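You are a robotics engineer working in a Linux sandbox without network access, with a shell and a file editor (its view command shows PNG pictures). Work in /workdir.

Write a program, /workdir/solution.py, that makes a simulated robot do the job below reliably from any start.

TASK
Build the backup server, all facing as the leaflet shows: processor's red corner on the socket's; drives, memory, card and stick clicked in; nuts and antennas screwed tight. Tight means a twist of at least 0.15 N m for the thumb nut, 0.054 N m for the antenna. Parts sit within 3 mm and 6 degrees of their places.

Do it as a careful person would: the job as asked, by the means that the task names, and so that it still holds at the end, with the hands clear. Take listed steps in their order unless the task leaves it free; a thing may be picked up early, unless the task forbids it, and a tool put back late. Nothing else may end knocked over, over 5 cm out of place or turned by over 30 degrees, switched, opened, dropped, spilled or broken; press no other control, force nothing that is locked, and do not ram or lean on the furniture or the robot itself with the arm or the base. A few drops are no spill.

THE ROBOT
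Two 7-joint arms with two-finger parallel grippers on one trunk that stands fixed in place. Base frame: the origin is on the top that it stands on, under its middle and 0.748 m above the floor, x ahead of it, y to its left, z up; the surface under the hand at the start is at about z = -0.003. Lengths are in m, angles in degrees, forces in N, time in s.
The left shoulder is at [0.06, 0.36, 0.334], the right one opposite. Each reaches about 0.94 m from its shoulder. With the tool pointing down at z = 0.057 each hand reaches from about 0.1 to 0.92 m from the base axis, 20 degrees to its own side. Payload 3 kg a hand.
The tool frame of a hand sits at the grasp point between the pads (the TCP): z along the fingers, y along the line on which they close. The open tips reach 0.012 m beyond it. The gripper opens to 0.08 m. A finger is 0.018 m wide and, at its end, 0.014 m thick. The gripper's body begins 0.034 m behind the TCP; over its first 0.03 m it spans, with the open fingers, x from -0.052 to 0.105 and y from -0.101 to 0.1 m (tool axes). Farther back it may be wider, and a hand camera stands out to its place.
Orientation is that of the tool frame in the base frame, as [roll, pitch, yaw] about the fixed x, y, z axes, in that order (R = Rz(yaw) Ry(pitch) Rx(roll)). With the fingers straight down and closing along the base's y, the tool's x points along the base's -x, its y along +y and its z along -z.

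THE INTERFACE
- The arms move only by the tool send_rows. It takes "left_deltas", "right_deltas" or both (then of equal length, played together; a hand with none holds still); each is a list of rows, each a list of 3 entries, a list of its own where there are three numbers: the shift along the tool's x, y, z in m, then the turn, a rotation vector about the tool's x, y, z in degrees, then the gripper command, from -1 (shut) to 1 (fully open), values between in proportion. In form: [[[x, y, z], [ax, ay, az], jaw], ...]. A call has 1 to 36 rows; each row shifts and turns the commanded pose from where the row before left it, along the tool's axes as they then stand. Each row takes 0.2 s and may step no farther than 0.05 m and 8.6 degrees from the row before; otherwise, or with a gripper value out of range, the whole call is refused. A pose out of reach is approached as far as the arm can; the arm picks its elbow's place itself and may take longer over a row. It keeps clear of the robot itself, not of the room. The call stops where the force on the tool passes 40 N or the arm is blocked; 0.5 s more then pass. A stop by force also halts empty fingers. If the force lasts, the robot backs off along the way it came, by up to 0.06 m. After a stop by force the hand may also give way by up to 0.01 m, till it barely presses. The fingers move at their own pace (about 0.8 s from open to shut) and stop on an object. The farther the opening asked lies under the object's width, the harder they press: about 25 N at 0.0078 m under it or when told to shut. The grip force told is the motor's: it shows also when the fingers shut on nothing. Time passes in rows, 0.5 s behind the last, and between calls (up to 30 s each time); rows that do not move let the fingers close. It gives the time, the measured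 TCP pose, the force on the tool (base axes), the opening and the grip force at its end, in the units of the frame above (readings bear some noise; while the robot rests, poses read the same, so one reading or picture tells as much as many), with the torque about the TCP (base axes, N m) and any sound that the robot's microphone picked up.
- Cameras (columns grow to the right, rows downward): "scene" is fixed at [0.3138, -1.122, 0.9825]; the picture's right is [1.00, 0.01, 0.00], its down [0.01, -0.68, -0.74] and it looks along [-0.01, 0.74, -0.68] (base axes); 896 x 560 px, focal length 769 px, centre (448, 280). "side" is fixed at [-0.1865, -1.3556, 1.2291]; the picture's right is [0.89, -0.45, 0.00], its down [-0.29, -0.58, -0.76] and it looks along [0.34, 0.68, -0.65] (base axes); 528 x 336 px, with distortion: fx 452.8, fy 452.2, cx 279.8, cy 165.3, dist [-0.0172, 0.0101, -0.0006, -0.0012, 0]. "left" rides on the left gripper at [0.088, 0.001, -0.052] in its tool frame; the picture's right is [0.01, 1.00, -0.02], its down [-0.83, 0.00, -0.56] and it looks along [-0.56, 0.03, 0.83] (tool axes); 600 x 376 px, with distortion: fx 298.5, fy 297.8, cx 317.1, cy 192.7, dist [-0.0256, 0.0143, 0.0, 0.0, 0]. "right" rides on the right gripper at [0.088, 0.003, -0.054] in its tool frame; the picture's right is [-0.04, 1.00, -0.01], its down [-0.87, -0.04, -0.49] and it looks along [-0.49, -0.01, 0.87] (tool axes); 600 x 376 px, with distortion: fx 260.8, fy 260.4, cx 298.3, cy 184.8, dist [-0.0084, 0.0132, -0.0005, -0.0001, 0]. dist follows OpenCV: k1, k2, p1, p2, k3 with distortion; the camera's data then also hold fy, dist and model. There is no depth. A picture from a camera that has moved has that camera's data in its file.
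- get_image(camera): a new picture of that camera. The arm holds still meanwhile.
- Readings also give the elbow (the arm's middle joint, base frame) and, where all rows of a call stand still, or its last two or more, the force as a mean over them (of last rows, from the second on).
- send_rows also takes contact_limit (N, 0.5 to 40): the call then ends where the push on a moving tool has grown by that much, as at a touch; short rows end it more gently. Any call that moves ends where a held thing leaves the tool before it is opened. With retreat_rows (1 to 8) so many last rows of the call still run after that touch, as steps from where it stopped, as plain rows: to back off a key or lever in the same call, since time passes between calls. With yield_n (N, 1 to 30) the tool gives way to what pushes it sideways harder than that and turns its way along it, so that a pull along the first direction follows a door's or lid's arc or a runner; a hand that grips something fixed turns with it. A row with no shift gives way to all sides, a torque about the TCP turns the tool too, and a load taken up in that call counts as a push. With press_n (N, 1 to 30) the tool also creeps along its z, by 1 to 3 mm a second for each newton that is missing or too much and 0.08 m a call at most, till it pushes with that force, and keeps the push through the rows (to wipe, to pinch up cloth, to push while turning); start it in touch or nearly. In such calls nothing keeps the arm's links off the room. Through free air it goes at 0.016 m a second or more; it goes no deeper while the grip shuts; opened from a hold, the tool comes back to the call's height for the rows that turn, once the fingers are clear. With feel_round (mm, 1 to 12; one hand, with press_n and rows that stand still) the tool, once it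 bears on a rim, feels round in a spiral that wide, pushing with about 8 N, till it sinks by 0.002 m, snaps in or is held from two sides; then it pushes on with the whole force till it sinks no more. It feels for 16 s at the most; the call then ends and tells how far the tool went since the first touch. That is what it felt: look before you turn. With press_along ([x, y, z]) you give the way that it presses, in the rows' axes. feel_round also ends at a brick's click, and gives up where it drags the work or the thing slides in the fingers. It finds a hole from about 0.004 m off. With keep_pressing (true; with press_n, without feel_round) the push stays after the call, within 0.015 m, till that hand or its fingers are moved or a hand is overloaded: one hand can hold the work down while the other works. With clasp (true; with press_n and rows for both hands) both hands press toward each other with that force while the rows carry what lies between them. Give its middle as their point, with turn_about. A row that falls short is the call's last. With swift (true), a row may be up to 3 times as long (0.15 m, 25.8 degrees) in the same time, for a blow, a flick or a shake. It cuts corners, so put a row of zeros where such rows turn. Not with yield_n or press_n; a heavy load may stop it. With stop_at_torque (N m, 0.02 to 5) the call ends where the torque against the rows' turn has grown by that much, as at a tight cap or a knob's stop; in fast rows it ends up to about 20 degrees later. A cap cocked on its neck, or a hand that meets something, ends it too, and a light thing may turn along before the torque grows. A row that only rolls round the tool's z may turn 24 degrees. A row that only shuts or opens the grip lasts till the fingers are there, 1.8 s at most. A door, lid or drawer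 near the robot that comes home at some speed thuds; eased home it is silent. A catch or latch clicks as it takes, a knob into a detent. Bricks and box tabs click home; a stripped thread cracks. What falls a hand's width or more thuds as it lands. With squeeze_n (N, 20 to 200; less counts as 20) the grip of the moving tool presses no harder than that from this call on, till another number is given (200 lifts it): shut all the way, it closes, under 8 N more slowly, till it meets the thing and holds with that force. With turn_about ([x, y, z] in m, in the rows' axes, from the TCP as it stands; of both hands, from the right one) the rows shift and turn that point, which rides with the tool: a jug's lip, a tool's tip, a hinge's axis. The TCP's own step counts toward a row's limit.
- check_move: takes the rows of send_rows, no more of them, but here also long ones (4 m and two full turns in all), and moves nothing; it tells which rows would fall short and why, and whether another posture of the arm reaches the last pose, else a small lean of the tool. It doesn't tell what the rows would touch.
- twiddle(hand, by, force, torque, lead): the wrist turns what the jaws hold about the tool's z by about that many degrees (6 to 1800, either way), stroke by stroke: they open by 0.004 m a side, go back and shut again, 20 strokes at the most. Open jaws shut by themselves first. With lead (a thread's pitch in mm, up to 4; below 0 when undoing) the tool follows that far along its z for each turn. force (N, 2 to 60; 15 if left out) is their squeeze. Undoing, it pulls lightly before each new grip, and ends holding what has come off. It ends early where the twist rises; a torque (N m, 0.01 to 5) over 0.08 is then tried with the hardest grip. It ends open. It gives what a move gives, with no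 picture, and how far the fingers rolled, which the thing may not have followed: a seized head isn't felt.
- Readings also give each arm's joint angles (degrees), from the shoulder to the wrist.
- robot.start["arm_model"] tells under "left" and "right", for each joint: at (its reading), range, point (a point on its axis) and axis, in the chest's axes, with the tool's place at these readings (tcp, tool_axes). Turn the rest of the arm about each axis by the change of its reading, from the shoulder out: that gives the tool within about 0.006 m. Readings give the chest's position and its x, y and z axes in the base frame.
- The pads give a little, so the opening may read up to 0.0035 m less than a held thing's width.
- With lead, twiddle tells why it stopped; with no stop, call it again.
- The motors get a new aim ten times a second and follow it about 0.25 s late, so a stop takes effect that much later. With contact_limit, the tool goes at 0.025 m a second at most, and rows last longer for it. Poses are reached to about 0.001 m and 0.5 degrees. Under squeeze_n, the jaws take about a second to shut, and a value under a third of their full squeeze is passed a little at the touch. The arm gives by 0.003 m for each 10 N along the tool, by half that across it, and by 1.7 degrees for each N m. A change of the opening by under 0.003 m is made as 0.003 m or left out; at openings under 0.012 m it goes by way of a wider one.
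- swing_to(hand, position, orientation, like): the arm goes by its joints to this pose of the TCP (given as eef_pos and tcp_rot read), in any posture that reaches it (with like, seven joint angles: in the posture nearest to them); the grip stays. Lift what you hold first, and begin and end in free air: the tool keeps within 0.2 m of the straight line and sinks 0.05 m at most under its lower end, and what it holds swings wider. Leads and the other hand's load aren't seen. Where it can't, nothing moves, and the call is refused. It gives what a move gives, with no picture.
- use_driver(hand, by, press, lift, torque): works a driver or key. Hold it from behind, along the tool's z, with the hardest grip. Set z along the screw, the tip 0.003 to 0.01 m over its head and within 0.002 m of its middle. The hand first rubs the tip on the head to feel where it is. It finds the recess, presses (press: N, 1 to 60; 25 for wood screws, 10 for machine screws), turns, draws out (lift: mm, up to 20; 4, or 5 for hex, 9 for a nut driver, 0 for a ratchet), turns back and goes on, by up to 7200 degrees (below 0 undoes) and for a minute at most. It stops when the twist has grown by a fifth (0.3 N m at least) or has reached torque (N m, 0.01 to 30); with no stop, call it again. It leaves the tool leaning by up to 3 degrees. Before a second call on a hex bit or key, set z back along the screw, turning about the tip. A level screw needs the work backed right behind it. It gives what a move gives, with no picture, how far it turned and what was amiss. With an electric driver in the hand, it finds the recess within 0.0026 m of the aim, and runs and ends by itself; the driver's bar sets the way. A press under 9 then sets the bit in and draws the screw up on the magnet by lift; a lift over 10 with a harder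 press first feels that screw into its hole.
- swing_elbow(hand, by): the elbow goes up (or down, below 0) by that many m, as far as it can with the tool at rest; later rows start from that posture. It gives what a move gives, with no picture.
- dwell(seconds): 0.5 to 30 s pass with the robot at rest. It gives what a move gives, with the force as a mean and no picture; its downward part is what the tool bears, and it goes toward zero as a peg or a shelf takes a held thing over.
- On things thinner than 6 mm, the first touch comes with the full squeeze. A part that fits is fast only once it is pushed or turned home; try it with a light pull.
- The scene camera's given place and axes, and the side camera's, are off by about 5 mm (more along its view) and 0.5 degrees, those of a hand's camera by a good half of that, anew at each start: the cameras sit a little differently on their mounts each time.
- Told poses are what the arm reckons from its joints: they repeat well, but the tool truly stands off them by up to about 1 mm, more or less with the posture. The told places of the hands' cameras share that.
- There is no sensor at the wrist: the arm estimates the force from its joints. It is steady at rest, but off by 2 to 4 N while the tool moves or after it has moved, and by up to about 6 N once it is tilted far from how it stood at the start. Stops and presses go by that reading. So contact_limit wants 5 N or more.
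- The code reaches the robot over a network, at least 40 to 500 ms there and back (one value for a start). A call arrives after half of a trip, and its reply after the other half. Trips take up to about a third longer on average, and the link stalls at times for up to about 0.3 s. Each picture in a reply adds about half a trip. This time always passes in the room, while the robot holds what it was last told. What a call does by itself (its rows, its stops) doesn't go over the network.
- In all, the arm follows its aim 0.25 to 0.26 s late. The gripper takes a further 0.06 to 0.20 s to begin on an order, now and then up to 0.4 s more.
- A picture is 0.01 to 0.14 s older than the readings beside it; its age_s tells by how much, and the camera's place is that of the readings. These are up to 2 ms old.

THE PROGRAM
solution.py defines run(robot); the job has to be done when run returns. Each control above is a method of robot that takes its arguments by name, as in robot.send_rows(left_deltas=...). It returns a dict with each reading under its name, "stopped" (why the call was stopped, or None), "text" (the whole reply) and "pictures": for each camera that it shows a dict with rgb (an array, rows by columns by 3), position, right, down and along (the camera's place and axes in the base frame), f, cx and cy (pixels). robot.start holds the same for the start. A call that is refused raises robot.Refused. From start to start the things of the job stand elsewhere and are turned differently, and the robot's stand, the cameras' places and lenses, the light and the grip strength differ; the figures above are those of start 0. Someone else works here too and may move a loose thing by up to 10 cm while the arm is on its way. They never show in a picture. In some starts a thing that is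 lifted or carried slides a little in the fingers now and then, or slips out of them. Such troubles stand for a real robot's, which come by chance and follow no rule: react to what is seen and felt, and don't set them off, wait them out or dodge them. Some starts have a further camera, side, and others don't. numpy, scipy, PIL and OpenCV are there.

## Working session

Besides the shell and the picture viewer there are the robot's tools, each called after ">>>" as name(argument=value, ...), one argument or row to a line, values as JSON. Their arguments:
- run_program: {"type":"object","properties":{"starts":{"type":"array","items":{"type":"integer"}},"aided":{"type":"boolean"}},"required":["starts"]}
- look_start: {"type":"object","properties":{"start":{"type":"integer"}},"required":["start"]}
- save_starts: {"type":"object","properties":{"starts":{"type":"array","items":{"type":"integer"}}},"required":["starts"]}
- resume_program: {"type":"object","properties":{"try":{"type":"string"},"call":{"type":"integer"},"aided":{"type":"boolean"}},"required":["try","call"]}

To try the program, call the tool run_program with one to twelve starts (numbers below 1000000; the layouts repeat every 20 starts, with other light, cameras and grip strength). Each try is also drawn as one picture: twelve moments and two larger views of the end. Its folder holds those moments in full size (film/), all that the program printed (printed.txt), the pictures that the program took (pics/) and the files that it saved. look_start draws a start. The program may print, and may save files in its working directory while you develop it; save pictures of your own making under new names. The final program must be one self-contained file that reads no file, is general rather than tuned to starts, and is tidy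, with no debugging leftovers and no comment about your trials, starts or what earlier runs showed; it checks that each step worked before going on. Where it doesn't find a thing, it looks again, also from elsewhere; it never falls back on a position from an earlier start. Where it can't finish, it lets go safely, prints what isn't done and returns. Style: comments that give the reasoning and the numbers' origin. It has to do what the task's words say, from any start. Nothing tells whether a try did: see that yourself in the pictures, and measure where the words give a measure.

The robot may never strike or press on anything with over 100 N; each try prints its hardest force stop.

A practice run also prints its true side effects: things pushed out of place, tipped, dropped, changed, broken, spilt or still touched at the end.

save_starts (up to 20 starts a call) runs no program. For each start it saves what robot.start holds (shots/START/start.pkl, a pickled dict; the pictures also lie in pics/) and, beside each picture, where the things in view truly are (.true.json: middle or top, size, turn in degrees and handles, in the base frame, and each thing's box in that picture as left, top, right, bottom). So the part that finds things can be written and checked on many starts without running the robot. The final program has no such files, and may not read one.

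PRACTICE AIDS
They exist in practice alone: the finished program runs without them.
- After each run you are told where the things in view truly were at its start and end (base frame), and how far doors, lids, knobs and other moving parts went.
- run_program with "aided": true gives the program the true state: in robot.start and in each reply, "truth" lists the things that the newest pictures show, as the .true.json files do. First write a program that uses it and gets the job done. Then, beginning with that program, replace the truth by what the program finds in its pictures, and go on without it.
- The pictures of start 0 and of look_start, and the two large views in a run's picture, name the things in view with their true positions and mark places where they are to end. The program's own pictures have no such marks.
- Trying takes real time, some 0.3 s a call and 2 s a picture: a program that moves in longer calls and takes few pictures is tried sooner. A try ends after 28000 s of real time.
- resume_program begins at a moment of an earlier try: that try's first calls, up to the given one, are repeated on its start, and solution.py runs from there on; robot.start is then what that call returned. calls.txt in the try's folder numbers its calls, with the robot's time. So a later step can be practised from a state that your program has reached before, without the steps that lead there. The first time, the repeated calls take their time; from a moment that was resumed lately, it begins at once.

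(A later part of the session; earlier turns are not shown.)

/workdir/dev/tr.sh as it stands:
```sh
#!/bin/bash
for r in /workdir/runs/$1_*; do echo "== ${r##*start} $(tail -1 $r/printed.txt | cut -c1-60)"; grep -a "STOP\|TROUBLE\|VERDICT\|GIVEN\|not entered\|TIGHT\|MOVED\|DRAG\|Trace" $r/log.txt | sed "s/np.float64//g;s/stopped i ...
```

```bash
cd /workdir && ls runs | tail -15 && bash dev/tr.sh 046 | head -150
```

```text
045_start235
045_start236
045_start237
045_start238
045_start239
046_start242
046_start244
046_start245
046_start246
046_start249
046_start251
046_start253
046_start256
046_start258
046_start259
== 242 The server is built.
== 244 The server is built.
155 STOP 4 (right hand): the held thing left the tool; None [244. 352. 126.]
387 MOVED cooling fan [-5.7 88.4 -0. ] y2 t0
405 TROUBLE it was moved
534 STOP 25 (left hand): the held thing left the tool; None [452. 231. 40.]
850 STOP 25 (left hand): the held thing left the tool; None [ 319. -383. 71.]
988 TROUBLE no hand gets it to its seat
== 245 The server is built.
359 MOVED thumb nut [ 24.3 -32.5 -0.1] y0 t0
377 TROUBLE it was moved
== 246 Not done: hard drive, hard drive, hard drive, boot stick
337 TROUBLE the fingers do not get round it
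805 TROUBLE the hand fell short
836 TROUBLE the hand fell short
838 TROUBLE the hand fell short
854 TROUBLE there is no place to set it down
856 TROUBLE the hand fell short
858 TROUBLE the hand fell short
860 TROUBLE the hand fell short
862 TROUBLE the hand fell short
864 TROUBLE the hand fell short
866 TROUBLE the hand fell short
868 TROUBLE the hand fell short
== 249 The server is built.
== 251 The server is built.
121 STOP 25 (right hand): the held thing left the tool; thud [195. -93. 162.]
174 STOP 14 (left hand): the held thing left the tool; thud [196. -93. 189.]
218 STOP 36 (left hand): the held thing left the tool; None [305. -56. 168.]
400 STOP 21 (left hand): the held thing left the tool; thud [196. -93. 164.]
== 253 The server is built.
303 TROUBLE it is not home
== 256 The server is built.
== 258 The server is built.
== 259 The server is built.
192 STOP 19 (right hand): the held thing left the tool; thud [317. 83. 180.]
492 TROUBLE no hand gets it to its seat
856 not entered [0.3 0.5 4.4] [-0.5 0.2 4.5] [-0.3 -0.1 4.7] [-0.2 0.2 4.2] [ 1.1 -1. -2.8] y0 t3
868 STOP 5 (right hand): passed its limit at 40 N None [ 281. -207. 82.]
870 STOP 5 (right hand): passed its limit at 40 N None [ 280. -206. 83.]
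888 not entered [-0.3 0.6 3.8] [-0.2 0.1 4.2] [-0.3 -0.2 4.1] [0.6 0.6 3.9] [ 1.7 -0.8 -3. ] y0 t4
930 STOP 5 (right hand): passed its limit at 40 N None [ 280. -208. 83.]
936 STOP 5 (right hand): passed its limit at 40 N None [ 282. -208. 82.]
936 not entered [-0.6 0.6 4.5] [-0. 0.5 4.5] [-0.4 -0.2 4.6] [-0.5 0.7 4.1] [ 0.9 -0.1 -3. ] y0 t3
938 STOP 12 (right hand): the held thing left the tool; thud [ 281. -208. 176.]
1067 TROUBLE the fingers do not get round it
1093 TROUBLE no hand gets it to its seat
```

```bash
cd /workdir && cat src/50_arm.py
```

```text
# ---------------------------------------------------------------------------------------------
# An arm
# ---------------------------------------------------------------------------------------------

ROW_SHIFT, ROW_TURN, ROW_ROLL = 45.0, 8.0, 23.0      # a little inside the interface's limits
ROWS_A_CALL, WIDEST = 36, 80.0
WRIST_BEHIND_TCP, WRIST_CRANK = 207.0, 88.0          # from the arm's model
NEAREST = 320.0                                      # of the wrist to the shoulder; the elbow ends at 300
EASY_STRETCH, FULL_STRETCH = 690.0, 718.0            # from the shoulder to the forearm's end
OTHER_SHOULDER = 215.0                               # nearer to it, the wrist meets the other arm
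TWIST_MIDDLE = -45.0                                 # the last joint runs from -209 to 119


class Trouble(Exception):
    """Something did not go as planned; the text says what."""


def tool_pose(place, heading=0.0, pitch=0.0):
    """Fingers down. At heading 0 the camera is on the robot's side; a pitch below 0 lifts it."""
    return shift(*place) @ turn(z=heading) @ turn(y=180 - pitch)


def heading_of(pose):
    """The tool's turn about the vertical, apart from its lean."""
    return np.degrees(np.arctan2(-pose[0, 1] - pose[1, 0], pose[1, 1] - pose[0, 0]))


def line(start, end, step=ROW_SHIFT):
    way, roll = end[:3, 3] - start[:3, 3], rotvec(inverse(start) @ end)
    count = int(max(length(way) / step, length(roll) / (ROW_TURN if length(roll[:2]) > 1e-6 else ROW_ROLL))) + 1
    return [shift(*way * k / count) @ start @ turn(*roll * k / count) for k in range(1, count + 1)]


class Arm:
    def __init__(self, robot, name):
        self.robot, self.name = robot, name
        self.side = 1 if name == 'left' else -1
        self.reply = robot.start
        self.shoulder = 1000 * (np.array(robot.start['chest position']) + robot.start['arm_model'][name]['point'][0])
        self.aside = tool_pose((260, self.side * 690, 340), self.side * 60)
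        self.opening, self.heard = WIDEST, ''
        self.aim, self.trust = self.pose, 1
        self.mount = Mount()
        self.look()                                     # tells where the camera sits

    @property
    def pose(self):
        pose = shift(*1000 * np.array(self.reply[self.name + '_eef_pos']))
        pose[:3, :3] = Rotation.from_euler('xyz', self.reply[self.name + '_tcp_rot'], degrees=True).as_matrix()
        return pose

    @property
    def width(self):
        return 1000 * self.reply[self.name + '_gripper_width']

    @property
    def force(self):
        return np.array(self.reply[self.name + '_force'])

    @property
    def joints(self):
        return self.reply[self.name + '_joint angles']

    def call(self, control, **arguments):
        """Use a control. Gives the reason if it was stopped."""
        try:
            self.reply = getattr(self.robot, control)(**arguments)
        except self.robot.Refused as refusal:
            raise Trouble(str(refusal)) from refusal
        self.heard += str(self.reply.get('heard') or '')
        if control != 'send_rows' or self.reply['stopped']:
            self.aim, self.trust = self.pose, 0
        if self.reply['stopped'] and 'asked' not in self.reply['stopped'] or self.reply.get('heard') and 'snap' not in self.reply['heard']: log('  STOP', str(self.reply['stopped'])[:110], self.reply.get('heard'), self.pose[:3, 3].round()) #dev
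        return self.reply['stopped']

    def correct_aim(self):
        """Rows start from the commanded pose, which is not told; a free hand stands at it.

        The joints move in least steps, so one reading is some 0.3 mm off, and several are averaged.
        """
        off = inverse(self.aim) @ self.pose
        self.trust = 1 if (apart(self.aim, self.pose) > (2.5, 1.2)).any() else min(self.trust + 1, 4)
        self.aim = self.aim @ shift(*off[:3, 3] / self.trust) @ turn(*rotvec(off) / self.trust)

    def rows(self, poses, start):
        """One row for each pose, rounded as the robot rounds them so that no error adds up."""
        rows = []
        for pose in poses:
            step = inverse(start) @ pose
            move, roll = step[:3, 3].round(1), rotvec(step).round(1)
            rows.append([(move / 1000).tolist(), roll.tolist(), 2 * self.opening / WIDEST - 1])
            start = start @ shift(*move) @ turn(*roll)
        return rows, start

    def follow(self, poses, step=ROW_SHIFT, free=True, **options):
        """Go through the poses on straight lines. Gives the reason if the arm was stopped."""
        while poses:
            poses = [pose for a, b in zip([self.aim] + poses, poses) for pose in line(a, b, step)]
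            (rows, aim), poses = self.rows(poses[:ROWS_A_CALL], self.aim), poses[ROWS_A_CALL:]
            stopped = self.call('send_rows', **{self.name + '_deltas': rows}, **options)
            if stopped:
                return stopped
            self.aim = aim
            if free:
                self.correct_aim()
            if poses and (apart(self.aim, aim) > (6, 2.5)).any():
                return 'the hand fell short'
        return None

    def move(self, poses, step=ROW_SHIFT):
        """Go through free air, and make sure of the arrival."""
        for way in (poses, poses[-1:]):
            stopped = self.follow(way, step)
            off = apart(self.pose, poses[-1]).max()
            if stopped or off > 15:
                break
            if off < 2.5:
                return
        raise Trouble(stopped or 'the hand fell short')

    def rise(self, height):
        """Go straight up; leaning outwards and at last by the joints, if the arm is in its own way."""
        above = shift(z=height) @ self.aim
        for pose in (above, self.eased(above)):
            self.follow([pose], 6)
            if apart(self.pose, pose).max() < 15:
                return
        self.swing(pose, self.joints)

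    def roll(self, angle, lead=0.0):
        """Turn about the tool's z, and follow a thread of that lead."""
        stopped = self.follow([self.aim @ shift(z=lead * part / 360) @ turn(z=part) for part in (angle / 2, angle)],
                              free=False)
        if stopped:
            raise Trouble(stopped)

    def feel_to(self, pose, step, limit):
        """Go straight towards the pose till the push has grown by the limit (N). True at a touch."""
        way = unit((pose - self.aim)[:3, 3])
        stopped = self.follow([pose], step, free=False, contact_limit=limit)
        if stopped and 'the force on the tool' not in stopped:      # a hard touch may pass 40 N for a moment
            raise Trouble(stopped)
        if stopped and 'as was asked' in stopped:                   # the commanded pose stays on the line
            self.aim, self.trust = shift(*way * (way @ (self.pose - pose)[:3, 3])) @ pose, 1
        return bool(stopped)

    def lean_on(self, pose):
        """Aim at a pose beyond a touch: the arm gives like a spring. True if that has passed its limit of 40 N."""
        stopped = self.follow([pose, pose], 2, free=False)
        if stopped and 'the force on the tool' not in stopped:
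            raise Trouble(stopped)
        return bool(stopped)

    def press(self, upon, depth):
        """Push straight down on the line under that pose, aiming `depth` under the present height.

        The arm gives twice as much along the tool as across it, so a leaning tool has to aim aside, too.
        """
        give = UP + upon[2, 2] * upon[:3, 2]
        return self.lean_on(shift(*(self.pose - upon)[2, 3] * UP - depth * give / give[2]) @ upon)

    def posture(self, pose, shoulder=None):
        """Joint angles to aim at: the elbow up, where it has most room, or else the shoulder at that bearing."""
        bearing = float(np.degrees(self.polar(pose)[0]))
        shoulder = bearing if shoulder is None else shoulder
        return [-self.side * shoulder, -20, -self.side * (bearing - shoulder), 140, 0, 60,
                float(TWIST_MIDDLE + self.side * self.twist(pose))]

    def swing(self, pose, like=None):
        """Go there by the joints. False, with nothing moved, if the robot finds no way."""
        angles = Rotation.from_matrix(pose[:3, :3]).as_euler('xyz', degrees=True)
        try:
            self.call('swing_to', hand=self.name, position=(pose[:3, 3] / 1000).tolist(), orientation=angles.tolist(),
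                      like=list(like or self.posture(pose)))
        except Trouble:
            log('  NO SWING', np.round(self.joints)) #dev
            return False
        return True

    def unfold_wrist(self):
        """With the hand folded close to the forearm, twiddle jerks by some mm; a lower elbow opens the wrist."""
        if self.joints[5] < 20:
            self.call('swing_elbow', hand=self.name, by=-0.035)
            log('  elbow', np.round(self.joints), quiet=True) #dev

    def set_jaws(self, opening):
        self.opening = min(opening, WIDEST)
        self.follow([self.aim], free=False)

    def polar(self, pose):
        """A pose as bearing and distance from the shoulder, height, unwrapped heading and lean."""
        place, wrist = pose[:3, 3] - self.shoulder, self.wrist(pose)
        middle = np.degrees(np.arctan2(wrist[1], wrist[0])) + self.side * TWIST_MIDDLE
        heading = middle + wrap(heading_of(pose) - middle)
        lean = rotvec(pose @ inverse(tool_pose(place, heading)))
        return np.r_[np.arctan2(place[1], place[0]), length(place[:2]), pose[2, 3], heading, lean]

    def wrist(self, pose):
        return (pose[:3, 3] - WRIST_BEHIND_TCP * pose[:3, 2] - self.shoulder)[:2]

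    def twist(self, pose):
        """About how far the last joint is from the middle of its range."""
        return wrap(heading_of(pose) - np.degrees(np.arctan2(*self.wrist(pose)[::-1])) - self.side * TWIST_MIDDLE)

    def stretch(self, pose):
        """The distance from the shoulder to the forearm's end, which is cranked off the tool's axis."""
        x, y, z = apply(inverse(pose), self.shoulder)
        return np.hypot(np.hypot(x, y) - WRIST_CRANK, z + WRIST_BEHIND_TCP)

    def strain(self, pose):
        """The level shift that would bring the wrist into easy reach, and clear of the other arm."""
        own = self.wrist(pose)
        other = own + (0, 2 * self.shoulder[1])
        return (unit(own) * (max(NEAREST - length(own), 0) - max(self.stretch(pose) - EASY_STRETCH, 0))
                + unit(other) * max(OTHER_SHOULDER - length(other), 0))

    def effort(self, pose):
        """A cost that grows towards the limits of elbow and last joint."""
        if self.stretch(pose) > FULL_STRETCH:
            return np.inf
        distance, twist = length(self.wrist(pose)), abs(self.twist(pose))
        return (2 * length(self.strain(pose)) + 3 * max(0, 285 - distance)
                + 0.02 * distance + 0.03 * twist + 2 * max(0, twist - 130))

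    def eased(self, pose, part=1.0):
        """The pose with the tool leant about the TCP so that the wrist is in easy reach."""
        strain = self.strain(pose)
        lean = part * np.degrees(np.arcsin(min(length(strain) / WRIST_BEHIND_TCP, 0.7)))
        return nudged(pose, np.r_[0, 0, 0, lean * np.cross(UP, np.r_[unit(strain), 0])], pose[:3, 3])

    def route(self, start, end, height=0.0):
        """Up to that height at least, round the shoulder (turning as the last joint allows), and down."""
        a, b = self.polar(start), self.polar(end)
        corners = [a, *(np.r_[over[:2], max(over[2], height), over[3:]] for over in (a, b)), b]
        poses = []
        for one, other in zip(corners, corners[1:]):
            change = other - one
            way = length([change[0] * max(a[1], b[1]), change[1], change[2]])
            count = int(np.ceil(max(way / ROW_SHIFT, length(change[3:]) / ROW_TURN) * 1.02 - 1e-3))
            for bearing, distance, z, heading, *lean in np.linspace(one, other, count + 1)[1:]:
                place = np.r_[self.shoulder[:2] + distance * np.array([np.cos(bearing), np.sin(bearing)]), z]
                away = min(length(place - pose[:3, 3]) for pose in (start, end))
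                poses.append(self.eased(shift(*place) @ turn(*lean) @ tool_pose((0, 0, 0), heading), min(away / 60, 1)))
        return poses or [end]

    def reaches(self, poses):
        """Whether the arm can go through the poses from where it is."""
        picked = [poses[i] for i in sorted(set(np.linspace(len(poses) - 1, 0, ROWS_A_CALL).round().astype(int)))]
        try:
            reply = self.robot.check_move(**{self.name + '_deltas': self.rows(picked, self.aim)[0]})
        except self.robot.Refused:
            return False
        return 'fall short' not in reply['text']

    def hand(self, pose, opening):
        return [Body(PALM, pose), Body(CAMERA, pose @ self.mount.pose)] + fingers(pose, opening)

    def look(self):
        return View(self.robot.get_image(camera=self.name)['pictures'][self.name], self.mount, self.pose, self.width)

    def viewpoint(self, target, distance, heading, slant):
        """The tool's pose whose camera looks at the target, `slant` degrees off straight down."""
        camera = self.mount.pose
        pose = tool_pose((0, 0, 0), heading, slant - np.degrees(np.arctan2(-camera[0, 2], camera[2, 2])))
        return shift(*target - apply(pose @ camera, [0, 0, distance])) @ pose
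```

```bash
cd /workdir && cat src/60_job.py
```

```text
# ---------------------------------------------------------------------------------------------
# The job
# ---------------------------------------------------------------------------------------------

CLEAR_HEIGHT = 155          # over the tallest thing (an antenna on the server), wherever it may stand
GENTLE_STEP = 10            # a row's length near things: 50 mm/s, at which a late stop stays under 100 N
SLIDE = 13                  # a part may hang that much lower than it was taken, and still be held
ATTEMPTS = 18


class Job:
    def __init__(self, robot):
        self.arms = [Arm(robot, 'left'), Arm(robot, 'right')]
        self.scene = Scene([arm.shoulder for arm in self.arms])
        self.working = None         # the one arm that is over the table
        self.grip = None            # while a part is in the hand

    # Getting about -----------------------------------------------------------------------------

    def park(self, arm):
        """Take the hand aside, and turn the narrow side of the shoulder to the work."""
        if apart(arm.aim, arm.aside).max() > 5:
            arm.follow(arm.route(arm.aim, arm.aside, arm.aside[2, 3]))
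        arm.swing(arm.aside, arm.posture(arm.aside, -45 * arm.side))

    def use(self, arm):
        """The hands do not keep clear of each other by themselves, so one works at a time."""
        if arm is not self.working:
            if self.working is not None:
                self.park(self.working)
            arm.swing(arm.aside)
            self.working = arm

    def arms_in_turn(self):
        return sorted(self.arms, key=lambda arm: arm is not self.working)

    def moving(self, arm, pose, grip):
        """The hand at that pose, with what it carries."""
        if grip is None:
            return arm.hand(pose, arm.opening)
        return arm.hand(pose, grip.width) + [grip.part.body.at(pose @ inverse(grip.hold))]

    def clear_height(self, arm, pose, grip):
        """The height of the tool at which it and its load pass over everything but the leaflet."""
        return CLEAR_HEIGHT + pose[2, 3] - min(body.bottom for body in self.moving(arm, pose, grip))

    def way(self, arm, start, end, grip=None):
        """The lowest way that keeps 12 mm from everything, or else the one that keeps farthest."""
        def room(pose):
            return self.scene.room(self.moving(arm, pose, grip), grip and grip.part)

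        def ways():
            if length((end - start)[:2, 3]) < 120:
                yield [], arm.route(start, end), []
                lowest = max(start[2, 3], end[2, 3])
            else:
                lowest = max(self.clear_height(arm, pose, grip) for pose in (start, end))
            for height, straight in itertools.product(lowest + np.array([0, 40, 90, 150, 220]), (0, 50)):
                a, b = (shift(z=np.clip(height - pose[2, 3], 0, straight)) @ pose for pose in (start, end))
                yield [a] * bool(straight), arm.route(a, b, height), [end] * bool(straight)

        tried, enough = [], min(12, room(start) - 0.5, room(end) - 0.5)
        for up, across, down in ways():
            tried.append((up + across + down, min(map(room, across))))
            if tried[-1][1] > enough:
                break
        if best(tried)[1] < min(enough, 5): log('  TIGHT WAY', round(best(tried)[1], 1), round(enough, 1)) #dev
        return best(tried)[0]

    def go(self, arm, pose, step=ROW_SHIFT):
        self.use(arm)
        arm.move(self.way(arm, arm.aim, pose, self.grip), step)

    def untwist(self, onwards=None):
        """Swing into the plain posture, and on to over a further pose, high enough for the 50 mm that a swing may sink.

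        Led by rows towards its shoulder or away from it, an arm twists, and from there it does not get far.
        """
        arm, twisted = self.working, abs(self.working.joints[2]) > 50 or abs(self.working.joints[4]) > 70
        for more in (50, 120, 190) if twisted or onwards is not None else ():
            height = self.clear_height(arm, arm.aim, self.grip) + more
            here, there = (arm.eased(shift(z=max(height - pose[2, 3], 0)) @ pose)
                           for pose in (arm.aim, arm.aim if onwards is None else onwards))
            if all(self.scene.room(self.moving(arm, pose, self.grip), self.grip and self.grip.part) > 40
                   for pose in arm.route(here, there)[::-2]):
                before = np.round(arm.joints) #dev
                arm.follow(self.way(arm, arm.aim, here, self.grip), 3 * GENTLE_STEP)
                for pose in [here] * bool(twisted) + [there] * (onwards is not None):
                    arm.swing(pose)
                log('  untwist', more, before, np.round(arm.joints), quiet=abs(arm.joints[2]) < 50) #dev
                return

    def look_from(self, arm, poses):
        """A list with the picture from the first of the poses that is free and in reach, if any is."""
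        self.use(arm)
        free = (pose for pose in poses if abs(arm.twist(pose)) < 155
                and self.scene.room(self.moving(arm, pose, self.grip), self.grip and self.grip.part) > 18)
        for pose in itertools.islice(free, 10):
            way = self.way(arm, arm.aim, pose, self.grip)
            if arm.reaches(way):
                arm.follow(way)
                return [self.look(arm)]
        log('  no viewpoint') #dev
        return []

    # Looking -----------------------------------------------------------------------------------

    def look(self, arm):
        view = arm.look()
        if self.grip is not None:
            self.grip.part.body = self.grip.part.body.at(arm.pose @ inverse(self.grip.hold))
            view.load = [self.grip.part.body]
        return view

    def sweep(self, arm, xs, ys):
        """Pictures from over a grid of places; higher ahead, where the leaflet stands 260 mm tall."""
        places = [(x, y) for row, y in enumerate(ys) for x in xs[::-1 if row % 2 else 1]]
        return [view for x, y in places for view in self.look_from(
            arm, (arm.viewpoint(np.array([x, y, max(340, 200 + 0.45 * x)]), 0, 0, (380 - x) / 20 - more)
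                  for more in (0, 15, 30)))]

    def sweep_table(self):
        return [view for arm in self.arms_in_turn()
                for view in self.sweep(arm, (230, 370, 490), arm.side * np.array([440, 270, 100]))]

    def views_round(self, arm, middle, nearer=0):
        """Pictures of a place from above and from all round it."""
        bearing, views = np.degrees(np.arctan2(*(middle - arm.shoulder)[1::-1])), []
        for twist, slant, distance in ((0, 0, 280), (75, 20, 260), (-10, 38, 240), (-90, 20, 260), (-175, 40, 240)):
            views += self.look_from(arm, (arm.viewpoint(middle, distance - nearer + more, bearing + arm.side * twist,
                                                        slant + (30 - slant) * more / 100) for more in (0, 40, 80)))
        return views

    def survey(self):
        """Find the server, measure the cameras' mounts on it, and find the parts."""
        scene = self.scene
        views = self.sweep_table()
        scene.server = find_server(views)
        leaflet = find_leaflet(views, scene.server.pose[2, 3])
        scene.fixed.append(leaflet.at(shift(x=-5) @ leaflet.pose))      # it is known no better than that
        near = [view for arm in self.arms_in_turn() for view in self.views_round(arm, scene.server.middle)]
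        around = near + [view for view in views if view.sees(scene.server.corners).mean() > 0.9]
        # A picture that is first laid on the wrong edges comes right once the others have shown the mounts' errors.
        for ways in (leeway(4, 8, 0.3, 1.5), leeway(4, 4, 0.2, 1), leeway(2, 2, 0.1, 0.4)):
            scene.server = calibrate(scene.server, around, ways)
        scene.table = scene.server.pose[2, 3]
        balance(scene.server, around)
        log('server', six(scene.server.pose), scene.server.scale, len(around), 'leaflet', six(leaflet.pose)); dump_cal(self) #dev
        scene.ground, scene.first_server = find_ground(views, scene.server), scene.server
        scene.find_parts(views)
        for view in views + near:
            scene.first_backdrops.append(scene.backdrop(view))
            del view.rgb                                        # the backdrop keeps enough of it

    def likeliest(self, part, views, area):
        """A lost part as (body, merit). Where the pictures leave a doubt, look at the likeliest places from nearer."""
        scene, kind, asked = self.scene, part.kind, []
        of_server = sorted(views, key=lambda view: view.sees(scene.server.corners).mean())[-4:]
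        if views and of_server[-1].sees(scene.server.corners).mean() > 0.5 and not self.track_server(of_server):
            self.find_server_again(self.working)
        dump_case(self, part, views, area) #dev
        found = scene.search_anew(part, views, area)
        hints = [(body.middle, merit) for body, merit in found]
        if part.was_lost:
            hints.append((np.r_[part.last_seen[:2], scene.table + HOLDER_TOP], 0.45))
        for place, merit in sorted(hints, key=lambda hint: -hint[1]):
            if best(found)[1] < min(SURE, merit + 0.25) and len(asked) < 3 and all(length(place - other) > 50 for other in asked):
                log('  closer', round(merit, 2), place.round()) #dev
                asked.append(place)
                near = self.views_round(self.arms[int(place[1] < 0)], place, 50)
                shown = near + sorted(views, key=lambda view: length(view.eye - place))[:6 - len(near)]
                dump_case(self, part, shown, area_round(place, kind.shape.radius + 50)) #dev
                found = [pair for pair in found if length(pair[0].middle - place) > 30]
                found += scene.search_anew(part, shown, area_round(place, kind.shape.radius + 50))
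                views = views + near
        body, merit = best(found)
        log('  found', kind.name, round(merit, 2), body and (np.array(body.note), six(body.pose), true_error(part, body))) #dev
        return body and faced(kind, body, views, scene.bodies(), True), merit

    def look_again(self, part):
        """Look for a part round the place where it was last, and then over the whole table."""
        found = []
        if part.was_lost:
            x, y = np.clip(part.last_seen[0], 260, 440), part.last_seen[1]
            views = self.sweep(self.arms[int(y < 0)], (x - 70, x + 70), (y - 90, y, y + 90))
            found.append(self.likeliest(part, views, area_round(part.last_seen, 220)))
        if best(found)[1] < LIKELY:
            found.append(self.likeliest(part, self.sweep_table(), WORK_AREA))
        if best(found)[1] < 0.6 * LIKELY:                       # near pictures will check on a weak find
            raise Trouble('it is nowhere to be seen')
        part.body = best(found)[0]
        self.scene.note_seat(part)
        if part.seat is not None: log('  SEAT') #dev

    def close_views(self, grip, leaving=False):
        """Two near pictures of a part: one from about where the grip comes, one at a wide angle to it."""
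        arm, tool, views = grip.arm, grip.tool, []
        arm.opening = WIDEST
        aims = [tool, arm.eased(tool_pose(tool[:3, 3], heading_of(tool)), 0.8)]
        aims = aims[:1] if apart(*aims)[1] < 4 else aims
        for angles in [(80, -80, 55, -55, 115, -115), (0, 20, -20, 180)][::-1 if leaving else 1]:
            poses = [(0.5 * back + 0.4 * abs(abs(angle) - angles[0]), aim @ turn(z=angle) @ shift(z=-back))
                     for aim in aims for angle in angles for back in (65, 100, 135, 175)]
            poses.sort(key=lambda pair: pair[0] + arm.effort(pair[1]))
            views += self.look_from(arm, (pose for _, pose in poses))
        return self.broadside_views(grip, views) + views

    def broadside_views(self, grip, views):
        """A further picture of a plate's face, if those given do not tell its front from its back."""
        arm, kind, body, others = grip.arm, grip.part.kind, grip.part.body, self.scene.bodies(grip.part)
        if kind not in (CARD, DRIVE) or lean_of(body.pose) > 20 or self.scene.other_hand or abs(
                front_shown(kind, body, views, others) - front_shown(kind, body.spun(180), views, others)) > 0.2:
            return []
        log('  broadside', quiet=True) #dev
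        poses = [arm.viewpoint(body.world(kind.front[0]).mean(0), distance, yaw_of(body.pose) + side + aside, slant)
                 for distance in (190, 260) for side in (90, -90) for aside in (0, 30, -30) for slant in (35, 45)]
        return self.look_from(arm, sorted(poses, key=arm.effort))

    def track_server(self, views):
        """Follow the server's small shifts. False if the last picture does not show it where it was."""
        scene, held = self.scene, self.grip and self.grip.part
        before, fits = scene.server.at(shift(z=scene.table - scene.server.pose[2, 3]) @ scene.server.pose), []
        for doubt in (0.3, 1.5):
            scene.put_server(before)
            scene.put_server(fit(before, views, leeway(doubt, 0.1, 0, 0.4 * doubt), scene.bodies(before, held), 150)[0])
            leap = length(scene.server.corners - before.corners).max() > 2      # less likely than a false fit
            fits.append((scene.server, scene.support(views[-1], held) - 0.08 * leap))
        server, score = best(fits)
        log('  server', len(views), six(inverse(before.pose) @ server.pose), [round(f[1], 2) for f in fits], quiet=score > .42 and apart(before.pose, server.pose).max() < 1.5) #dev
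        scene.put_server(server if score > 0.35 else before)
        return score > 0.35

    def find_server_again(self, arm):
        scene = self.scene
        x, y = np.clip(scene.server.middle[0], 280, 400), scene.server.middle[1]
        views = self.sweep(arm, (x - 70, x + 70), (y - 110, y + 110, y))
        server = scene.server.at(find_server(views).pose)
        server.pose[2, 3] = scene.table
        fits = []
        for start in (scene.server, server):
            scene.put_server(start)
            fits.append(fit(start, views, leeway(4, 0.1, 0, 2), scene.bodies(start, self.grip and self.grip.part), 200))
        scene.put_server(best(fits)[0])
        log('  SERVER AGAIN', six(scene.server.pose), [round(f[1], 2) for f in fits]) #dev

    def measure_near(self, part, views):
        """The part as near pictures show it, or None if they do not show it where it was."""
        scene, kind, before = self.scene, part.kind, part.body
        others, area = scene.bodies(part), area_round(before.middle, before.shape.radius + 20)
        (body, score), enough = scene.measure(faced(kind, before, views, others), views, others, 1.2, True), 0.4
        for attitudes in (UPRIGHT, kind.fallen):
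            for start, _ in scene.search(kind, views, area, others, attitudes):
                if length(start.middle - before.middle) < 15:
                    other, enough = scene.measure(start, views, others, 1.2, True), 0.27    # its colour is there
< truncated lines 256-573 >
...e
            probes.append((height, *beside))
            seed = 0 if height > rim + 1.5 else seed + 1
            rim = max(probes[-3:])[0]       # the part may have slid down in the fingers, and it creeps up at each touch
            lowest, *place = min(probes[1:][-3:])
            if kind.entry < rim - lowest < kind.mouth + 1.5:    # as the rim has turned out, that one was in
                centre, seed, probes = np.array(place), 0, probes[-1:]
            beside = centre + 0.45 * np.sqrt(seed) * np.array([np.cos(2.4 * count), np.sin(2.4 * count)])
        log('  not entered', *notes[:4], true_error(grip.part, grip.part.body.at(grip.arm.pose @ inverse(grip.hold)))) #dev
        return False

    def lower(self, loosely):
        """Lower the part in its seat till it bears.

        It stays over a catch that is not to take yet, or if the hand leans: the touch would bend it aside.
        """
        arm, clicks = self.grip.arm, self.grip.part.kind.clicks
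        end = 4 if clicks and loosely else 10 if clicks and lean_of(arm.aim) < 160 else -1.5
        for height, step in ((10, 4), (end, 1.6)):
            if self.off_seat()[2, 3] > height + 2:
                arm.feel_to(shift(z=height - self.off_seat()[2, 3]) @ arm.aim, step, 12)

    def push_home(self):
        """Push no harder than it takes: catches want 5 to 25 N. True if it feels and sounds like home."""
        arm, kind, upon, aside = self.grip.arm, self.grip.part.kind, self.grip.arm.aim, np.zeros(2)
        hardest, stalled, snapped, at_limit = 32 if kind.clicks else 20 if kind is CELL else 0, 0, 0, False
        notes = [] #dev
        for _ in range(40):
            height, force, lag = self.off_seat()[2, 3], arm.force, (arm.pose - arm.aim)[2, 3]
            snapped += 'snap' in arm.heard                      # it takes up to 2 mm before the part is down
            home = snapped > 2 or height < 0.8 and (snapped > 0 or not kind.clicks)
            stalled = stalled + 1 if length(force) > max(hardest, 12) else 0
            notes.append((round(height, 1), round(force[2]))) #dev
            bears = lag > 1.2 and force[2] > 4
            if bears and (home or not hardest) or stalled > 3 or at_limit or height < -5:   # the last: the fingers slide
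                break
            aside = np.clip(aside + 0.1 * (force[:2] - force[:2].clip(-2, 2)), -0.7, 0.7)   # as the seat guides it
            at_limit = arm.press(shift(*aside) @ upon, lag + (not stalled))                 # a mm more is 3 to 6 N
        log('  pushed', len(notes), *notes[:-1][-2:], notes[-1], force[:2], six(self.off_seat()), arm.heard, 'lean', round(180 - lean_of(upon)), quiet=len(notes) < 20 and abs(height) < 1.2) #dev
        arm.press(shift(*aside) @ upon, 0.3)
        return home and abs(height) < 1.5 and kind is not PROCESSOR     # its socket is too shallow to go by feel

    def widest_stroke(self):
        """The pose from which the wrist has room for the widest stroke round the screwed part, and its angle."""
        arm, grip = self.grip.arm, self.grip
        now = arm.twist(arm.aim)
        for first, angle in [*((first, 180) for first in (90, 130, 50)),
                             *((first, 90) for first in (45, 90, 0, 135, -45)), (now + 20, 40)]:
            twists = np.r_[np.linspace(now, first, 12), np.linspace(first, first - angle, 12)]
            poses = [arm.aim @ turn(z=now - twist) for twist in twists]
            if all(self.scene.room(arm.hand(pose, grip.width + 9), grip.part) > 2 for pose in poses) and arm.reaches(poses):
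                break
        log('  stroke', round(first), angle, round(now), quiet=angle == 180) #dev
        return poses[11], angle

    def wind_back(self, start, opening):
        """Each stroke starts from the same place, or the light server would be walked over the table."""
        arm = self.grip.arm
        arm.set_jaws(opening)
        arm.roll(arm.twist(arm.aim) - arm.twist(start))
        arm.move([shift(z=(arm.aim - start)[2, 3] - min(self.off_seat()[2, 3] + 1, 0)) @ start])

    def run_down(self, start, angle):
        """Screw the part on till it is 1 mm short of bearing. The height at which it rests tells the thread's length."""
        arm, part = self.grip.arm, self.grip.part
        if not part.turned:
            part.thread = np.clip((self.off_seat()[2, 3] - 1) / PITCH * 360, *part.kind.thread)
        while part.turned + angle / 2 < part.thread:
            self.wind_back(start, self.grip.width + 9 if part.turned else 0)    # held till its thread has caught
            arm.set_jaws(0)
            if arm.width < self.grip.width / 2:
                raise Trouble('it has left its thread')
            arm.roll(angle, PITCH)
            part.turned += angle
        show(self, 'run down') #dev

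    def tighten(self, start, angle):
        """Turn on till the twist has twice reached two thirds more than asked for: the arm only estimates it.

        True if the part first ran on freely and got down, as it does on a thread that has been met squarely.
        """
        arm, asked = self.grip.arm, self.grip.part.kind.tight
        torque, reached, rolled = asked * 5 / 3, 0, 0
        while rolled < 3000 and torque > 1.1 * asked:
            self.wind_back(start, self.grip.width + 9)
            arm.unfold_wrist()
            stopped = arm.call('twiddle', hand=arm.name, by=min(angle, 120), force=60, lead=PITCH, torque=torque)
            show(self, 'twiddle') #dev
            if not stopped:
                reached, rolled = 0, rolled + min(angle, 120)
            elif 'torque asked for' in stopped:
                reached += 1
            elif 'slip' in stopped:                             # a weak grip does not get that far
                torque *= 0.9
            else:
                raise Trouble(stopped)
            if reached == 2:
                return rolled > 0 and self.off_seat()[2, 3] < 2
        raise Trouble('it did not come tight')

    def let_go(self):
        grip, arm, part = self.grip, self.grip.arm, self.grip.part
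        part.body = part.body.at(arm.pose @ inverse(grip.hold))
        if part.seat is not None:
            part.seat = grip.seat @ shift(z=max(self.off_seat()[2, 3], 0))
            self.scene.put_server(self.scene.server)
        self.grip = None
        arm.set_jaws(grip.width + 6)
        arm.rise(length(grip.lift) + 25)

    def inspect(self, grip):
        """See from two sides how the part sits. True if it is inside the task's 3 mm and 6 degrees."""
        part, scene, kind = grip.part, self.scene, grip.part.kind
        views = self.close_views(grip, leaving=True)
        if not self.track_server(views):
            self.find_server_again(grip.arm)
            views = self.close_views(grip)
        home, others = part.body.at(scene.server.pose @ grip.seat), scene.bodies(part)
        snapped = 'snap' in grip.arm.heard                      # which it does only if it faces the right way
        starts = [home, part.body, home.at(shift(z=kind.depth) @ home.pose)]
        starts = starts[:2] if snapped else [faced(kind, body, views, others, part.was_lost, part.trust) for body in starts]
        close, loose = (best(fit(body, views, ways, others) for body in starts)
                        for ways in (leeway(0.4, 0.4, 0.3, 0.5), leeway(1, 2, 2, 1)))
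        seen, score = loose if loose[1] > close[1] + 0.08 else close      # a loose fit always finds a little more
        off, angle = seen.middle - home.middle, lean_of(seen.pose) if kind.tight else apart(seen.pose, home.pose)[1]
        log('  seated', off.round(1), round(angle, 1), round(score, 2), 'true', true_error(part, home), quiet=length(off) < 1.2 and angle < 2 and score > .4 and true_error.size < 1.5) #dev
        is_home = length(off) < 2.5 and angle < (6 if kind.clicks else 4.5)     # a plate leans by its slot's play
        cocked = kind.clicks and not snapped and abs(seen.pose[2, 0]) * kind.shape.high[0] > 1.5    # an end rides on the rim
        half_in = (kind.clicks or kind.tight) and length(off[:2]) < 3 and off[2] < kind.depth - kind.entry and angle < 20
        if score * max(scene.credit(kind, seen, views, others), 1) < max(0.48 - 0.06 * part.doubted - snapped, 0.25):
            part.doubted += 1                       # if it is found there again, it is just hard to see
            part.lose()
        elif (is_home or half_in) and not cocked:
            part.seat = grip.seat @ shift(z=max(off[2], 0))
            scene.put_server(scene.server)
            return is_home
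        else:
            part.body, part.seat = seen, None       # it is lifted and set in anew
        return False

    def put_down(self):
        """Set the held part down level in the open, turned so that the hand has room."""
        scene, grip, arm = self.scene, self.grip, self.grip.arm
        body = scene.settled(grip.part.body.at(tool_pose((0, 0, 500)) @ inverse(grip.hold)))
        for _ in range(3):
            step = np.r_[scene.open_place(arm.shoulder, grip.part) - body.middle[:2], scene.table - body.bottom]
            body = body.at(shift(*step) @ body.pose)
            log('  open place', body.middle.round()) #dev
            tools = sorted((body.spun(angle).pose @ grip.hold for angle in range(0, 360, 30)), key=lambda tool: arm.effort(tool)
                           - 10 * min(scene.room(self.moving(arm, shift(z=MAT) @ tool, grip), grip.part), 10))
            for tool in tools[:5]:
                over = shift(z=HOLDER_TOP + 5) @ tool
                if arm.reaches(self.way(arm, arm.aim, over, grip) + [tool]):
                    self.go(arm, over, GENTLE_STEP)
                    arm.feel_to(shift(z=-2) @ tool, 1.6, 10)
                    return self.let_go()
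            self.untwist()
        raise Trouble('there is no place to set it down')

    # The whole ---------------------------------------------------------------------------------

    def install(self, part, seats, loosely):
        if part.body is None:
            self.look_again(part)
        again = part.seat is not None
        if self.grip is None:
            (self.take_in_seat if again else self.take)(part, seats)
        if not again:
            self.untwist()
            if self.grip.seat is None:
                self.hand_over(seats)
            if not any(map(self.enter, (10, 14, 22))):          # these cover 1.4 to 2.1 mm round the aim
                self.put_down()
                raise Trouble('it does not enter its seat')
        grip, kind = self.grip, part.kind
        self.lower(loosely)
        if kind.tight and lean_of(grip.arm.aim) < 178.5:        # it waits on its post for an upright hand
            self.let_go()
            return self.install(part, seats, loosely)
        if kind.tight:
            self.push_home()
            stroke = self.widest_stroke()
            self.run_down(*stroke)
            sure = loosely or self.tighten(*stroke)
        else:
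            sure = loosely or self.push_home()
        self.let_go()
        if not sure and not (self.inspect(grip) and (again or 'snap' in grip.arm.heard or not kind.clicks)):
            raise Trouble('it is not home')
        if not loosely:
            part.seat, part.home = grip.seat, True
            self.scene.put_server(self.scene.server)

    def recover(self):
        """After a trouble, get the hand into free air and find out what has become of its part."""
        arm, grip = self.working, self.grip
        if arm is None:
            return
        arm.follow([arm.pose])
        if grip is not None and grip.part.seat is None and arm.width < grip.width / 2:
            grip.part.body, self.grip = grip.part.body.at(arm.pose @ inverse(grip.hold)), None
            grip.part.lose()
        if self.grip is not None and grip.part.seat is not None:
            self.let_go()
            self.inspect(grip)
        elif arm.aim[2, 3] < CLEAR_HEIGHT:
            if self.grip is None:
                arm.set_jaws(max(arm.opening, arm.width + 6))
            arm.rise(40)

    def fill(self, kind, place, loosely=False):
        """Get a part of that kind home at the place. The one nearest to the robot goes first, while there is room."""
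        scene, part, held = self.scene, None, 0
        seats = [scene.seat(kind, place, angle) for angle in range(0, 360, kind.period)]
        for attempt in range(ATTEMPTS):
            try:
                if attempt:
                    self.recover()
                    held = held + 1 if self.grip else 0
                    if held == 2 or held and self.grip.part is not part:
                        self.put_down()
                free = [other for other in scene.parts if other.kind is kind and (other.seat is None or other.sits_at(place))]
                part = min(free, key=lambda other: (other.seat is None, other.passed_over, other is not part,
                                                    other.body.middle[0] if other.body else 0))
                log('==', kind.name, part.body and part.body.middle.round(), '%ds' % REC.t) #dev
                return self.install(part, seats, loosely)
            except Trouble as trouble:
                print(f'{kind.name}: {trouble}')
                log('  TROUBLE', str(trouble)[:80]) #dev
            except Exception: log(__import__('traceback').format_exc()[-700:]); break #dev
        raise Trouble(f'the {kind.name} is not home after {ATTEMPTS} attempts')

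    def build(self):
        """Do the leaflet's steps in their order."""
        for arm in self.arms:
            arm.follow([shift(z=max(340 - arm.aim[2, 3], 0)) @ arm.aim])
        for arm in sorted(self.arms, key=lambda arm: -arm.side * arm.aim[1, 3]):
            self.park(arm)
        self.survey()
        for kind in LEAFLET_ORDER:
            if kind is NUT:         # the fan overhangs the fins: one nut alone, once tight, would lever it up
                self.fill(kind, kind.places[-1], loosely=True)
            for place in kind.places:
                try: self.fill(kind, place); continue #dev
                except Trouble as trouble: log('GIVEN UP', trouble); self.leave_off(); continue #dev
                self.fill(kind, place)

    def leave_off(self):
        """Set down what is still in the hand, and take the hand away."""
        for step in (self.recover, lambda: self.grip and self.put_down(),
                     lambda: self.working and self.park(self.working)):
            try:
                step()
            except Trouble as trouble:
                print('While leaving off:', trouble)


def run(robot):
    robot = start_log(robot) #dev
    job = Job(robot)
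    try:
        job.build()
    except Exception as trouble:        # whatever it is, the hands must not stay in the work
        print('Stopped:', repr(trouble))
    job.leave_off()
    left = [part.kind.name for part in job.scene.parts if not part.home]
    print('Not done: ' + ', '.join(left) if left else 'The server is built.')
```

```bash
cd /workdir && cat dev/l.sh; bash dev/l.sh 046_start246 780 875 260
```

```text
#!/bin/bash
# RUN a b [width]
sed 's/np.float64//g;s/array//g;s/  */ /g;s/\[ /[/g;s/ \]/]/g' /workdir/runs/$1/log.txt | awk -v a=$2 -v b=$3 '{n=$1; sub("~","",n)} n+0>=a && n+0<=b' | grep -v "^~.* \(server\|option\|twiddle\)" | cut -c1-${4:-150}
781 twiddle [-0.4 -0.7 0.1] the twist at the wrist rose to the torqu 2.0
785 twiddle [0.1 -0.6 -0.1] the twist at the wrist rose to the torqu 2.0
787 == boot stick [249. -336. 32.] 1712s
787 option (139, (13.9)) left w 8 lean 20 along 0
792 option (146, (11.6)) left w 8 lean 25 along 0
793 option (154, (7.6)) left w 8 lean 30 along 0
794 option (161, (3.5)) left w 8 lean 35 along 0
~803 located 2 [-1.1 -0.8 0.5 0. 0. 3.5] 0.56 0.27 0 [1. 0.2 0.9] y-3 t0 
805 TROUBLE the hand fell short
808 == boot stick [250. -337. 32.] 1757s
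808 option (131, (13.2)) left w 8 lean 20 along 0
809 option (138, (12.2)) left w 8 lean 25 along 0
810 option (145, (7.5)) left w 8 lean 30 along 0
811 option (153, (3.8)) left w 8 lean 35 along 0
812 option (164, (13.2)) left w 8 lean 20 along 0
813 option (171, (12.2)) left w 8 lean 25 along 0
814 option (179, (6.4)) left w 8 lean 30 along 0
815 option (186, (4.4)) left w 8 lean 35 along 0
816 option (354, (3.8)) right w 8 lean 35 along 0
~828 located 2 [1.5 0.6 0. 0. 0. -2.3] 0.49 0.27 0 [-0.4 -0.5 0.9] y0 t0 
~831 pre 0.57 [-0.4 -0.5 0.9] y0 t0
~833 width 7.6 7.5 40.5 [-0.8 2.2 1.9]
836 TROUBLE the hand fell short
837 == boot stick [250. -336. 32.] 1815s
838 TROUBLE the hand fell short
839 open place [460. -80. 24.]
844 open place [470. -40. 24.]
849 open place [470. -120. 24.]
854 TROUBLE there is no place to set it down
855 == boot stick [250. -336. 32.] 1827s
856 TROUBLE the hand fell short
857 == boot stick [250. -336. 32.] 1830s
858 TROUBLE the hand fell short
859 == boot stick [250. -336. 32.] 1832s
860 TROUBLE the hand fell short
861 == boot stick [250. -336. 32.] 1835s
862 TROUBLE the hand fell short
863 == boot stick [250. -336. 32.] 1837s
864 TROUBLE the hand fell short
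865 == boot stick [250. -336. 32.] 1840s
866 TROUBLE the hand fell short
867 == boot stick [250. -336. 32.] 1842s
868 TROUBLE the hand fell short
869 == boot stick [250. -336. 32.] 1845s
870 TROUBLE the hand fell short
871 == boot stick [250. -336. 32.] 1847s
872 TROUBLE the hand fell short
873 == boot stick [250. -336. 32.] 1850s
874 TROUBLE the hand fell short
875 == boot stick [250. -336. 32.] 1852s
```

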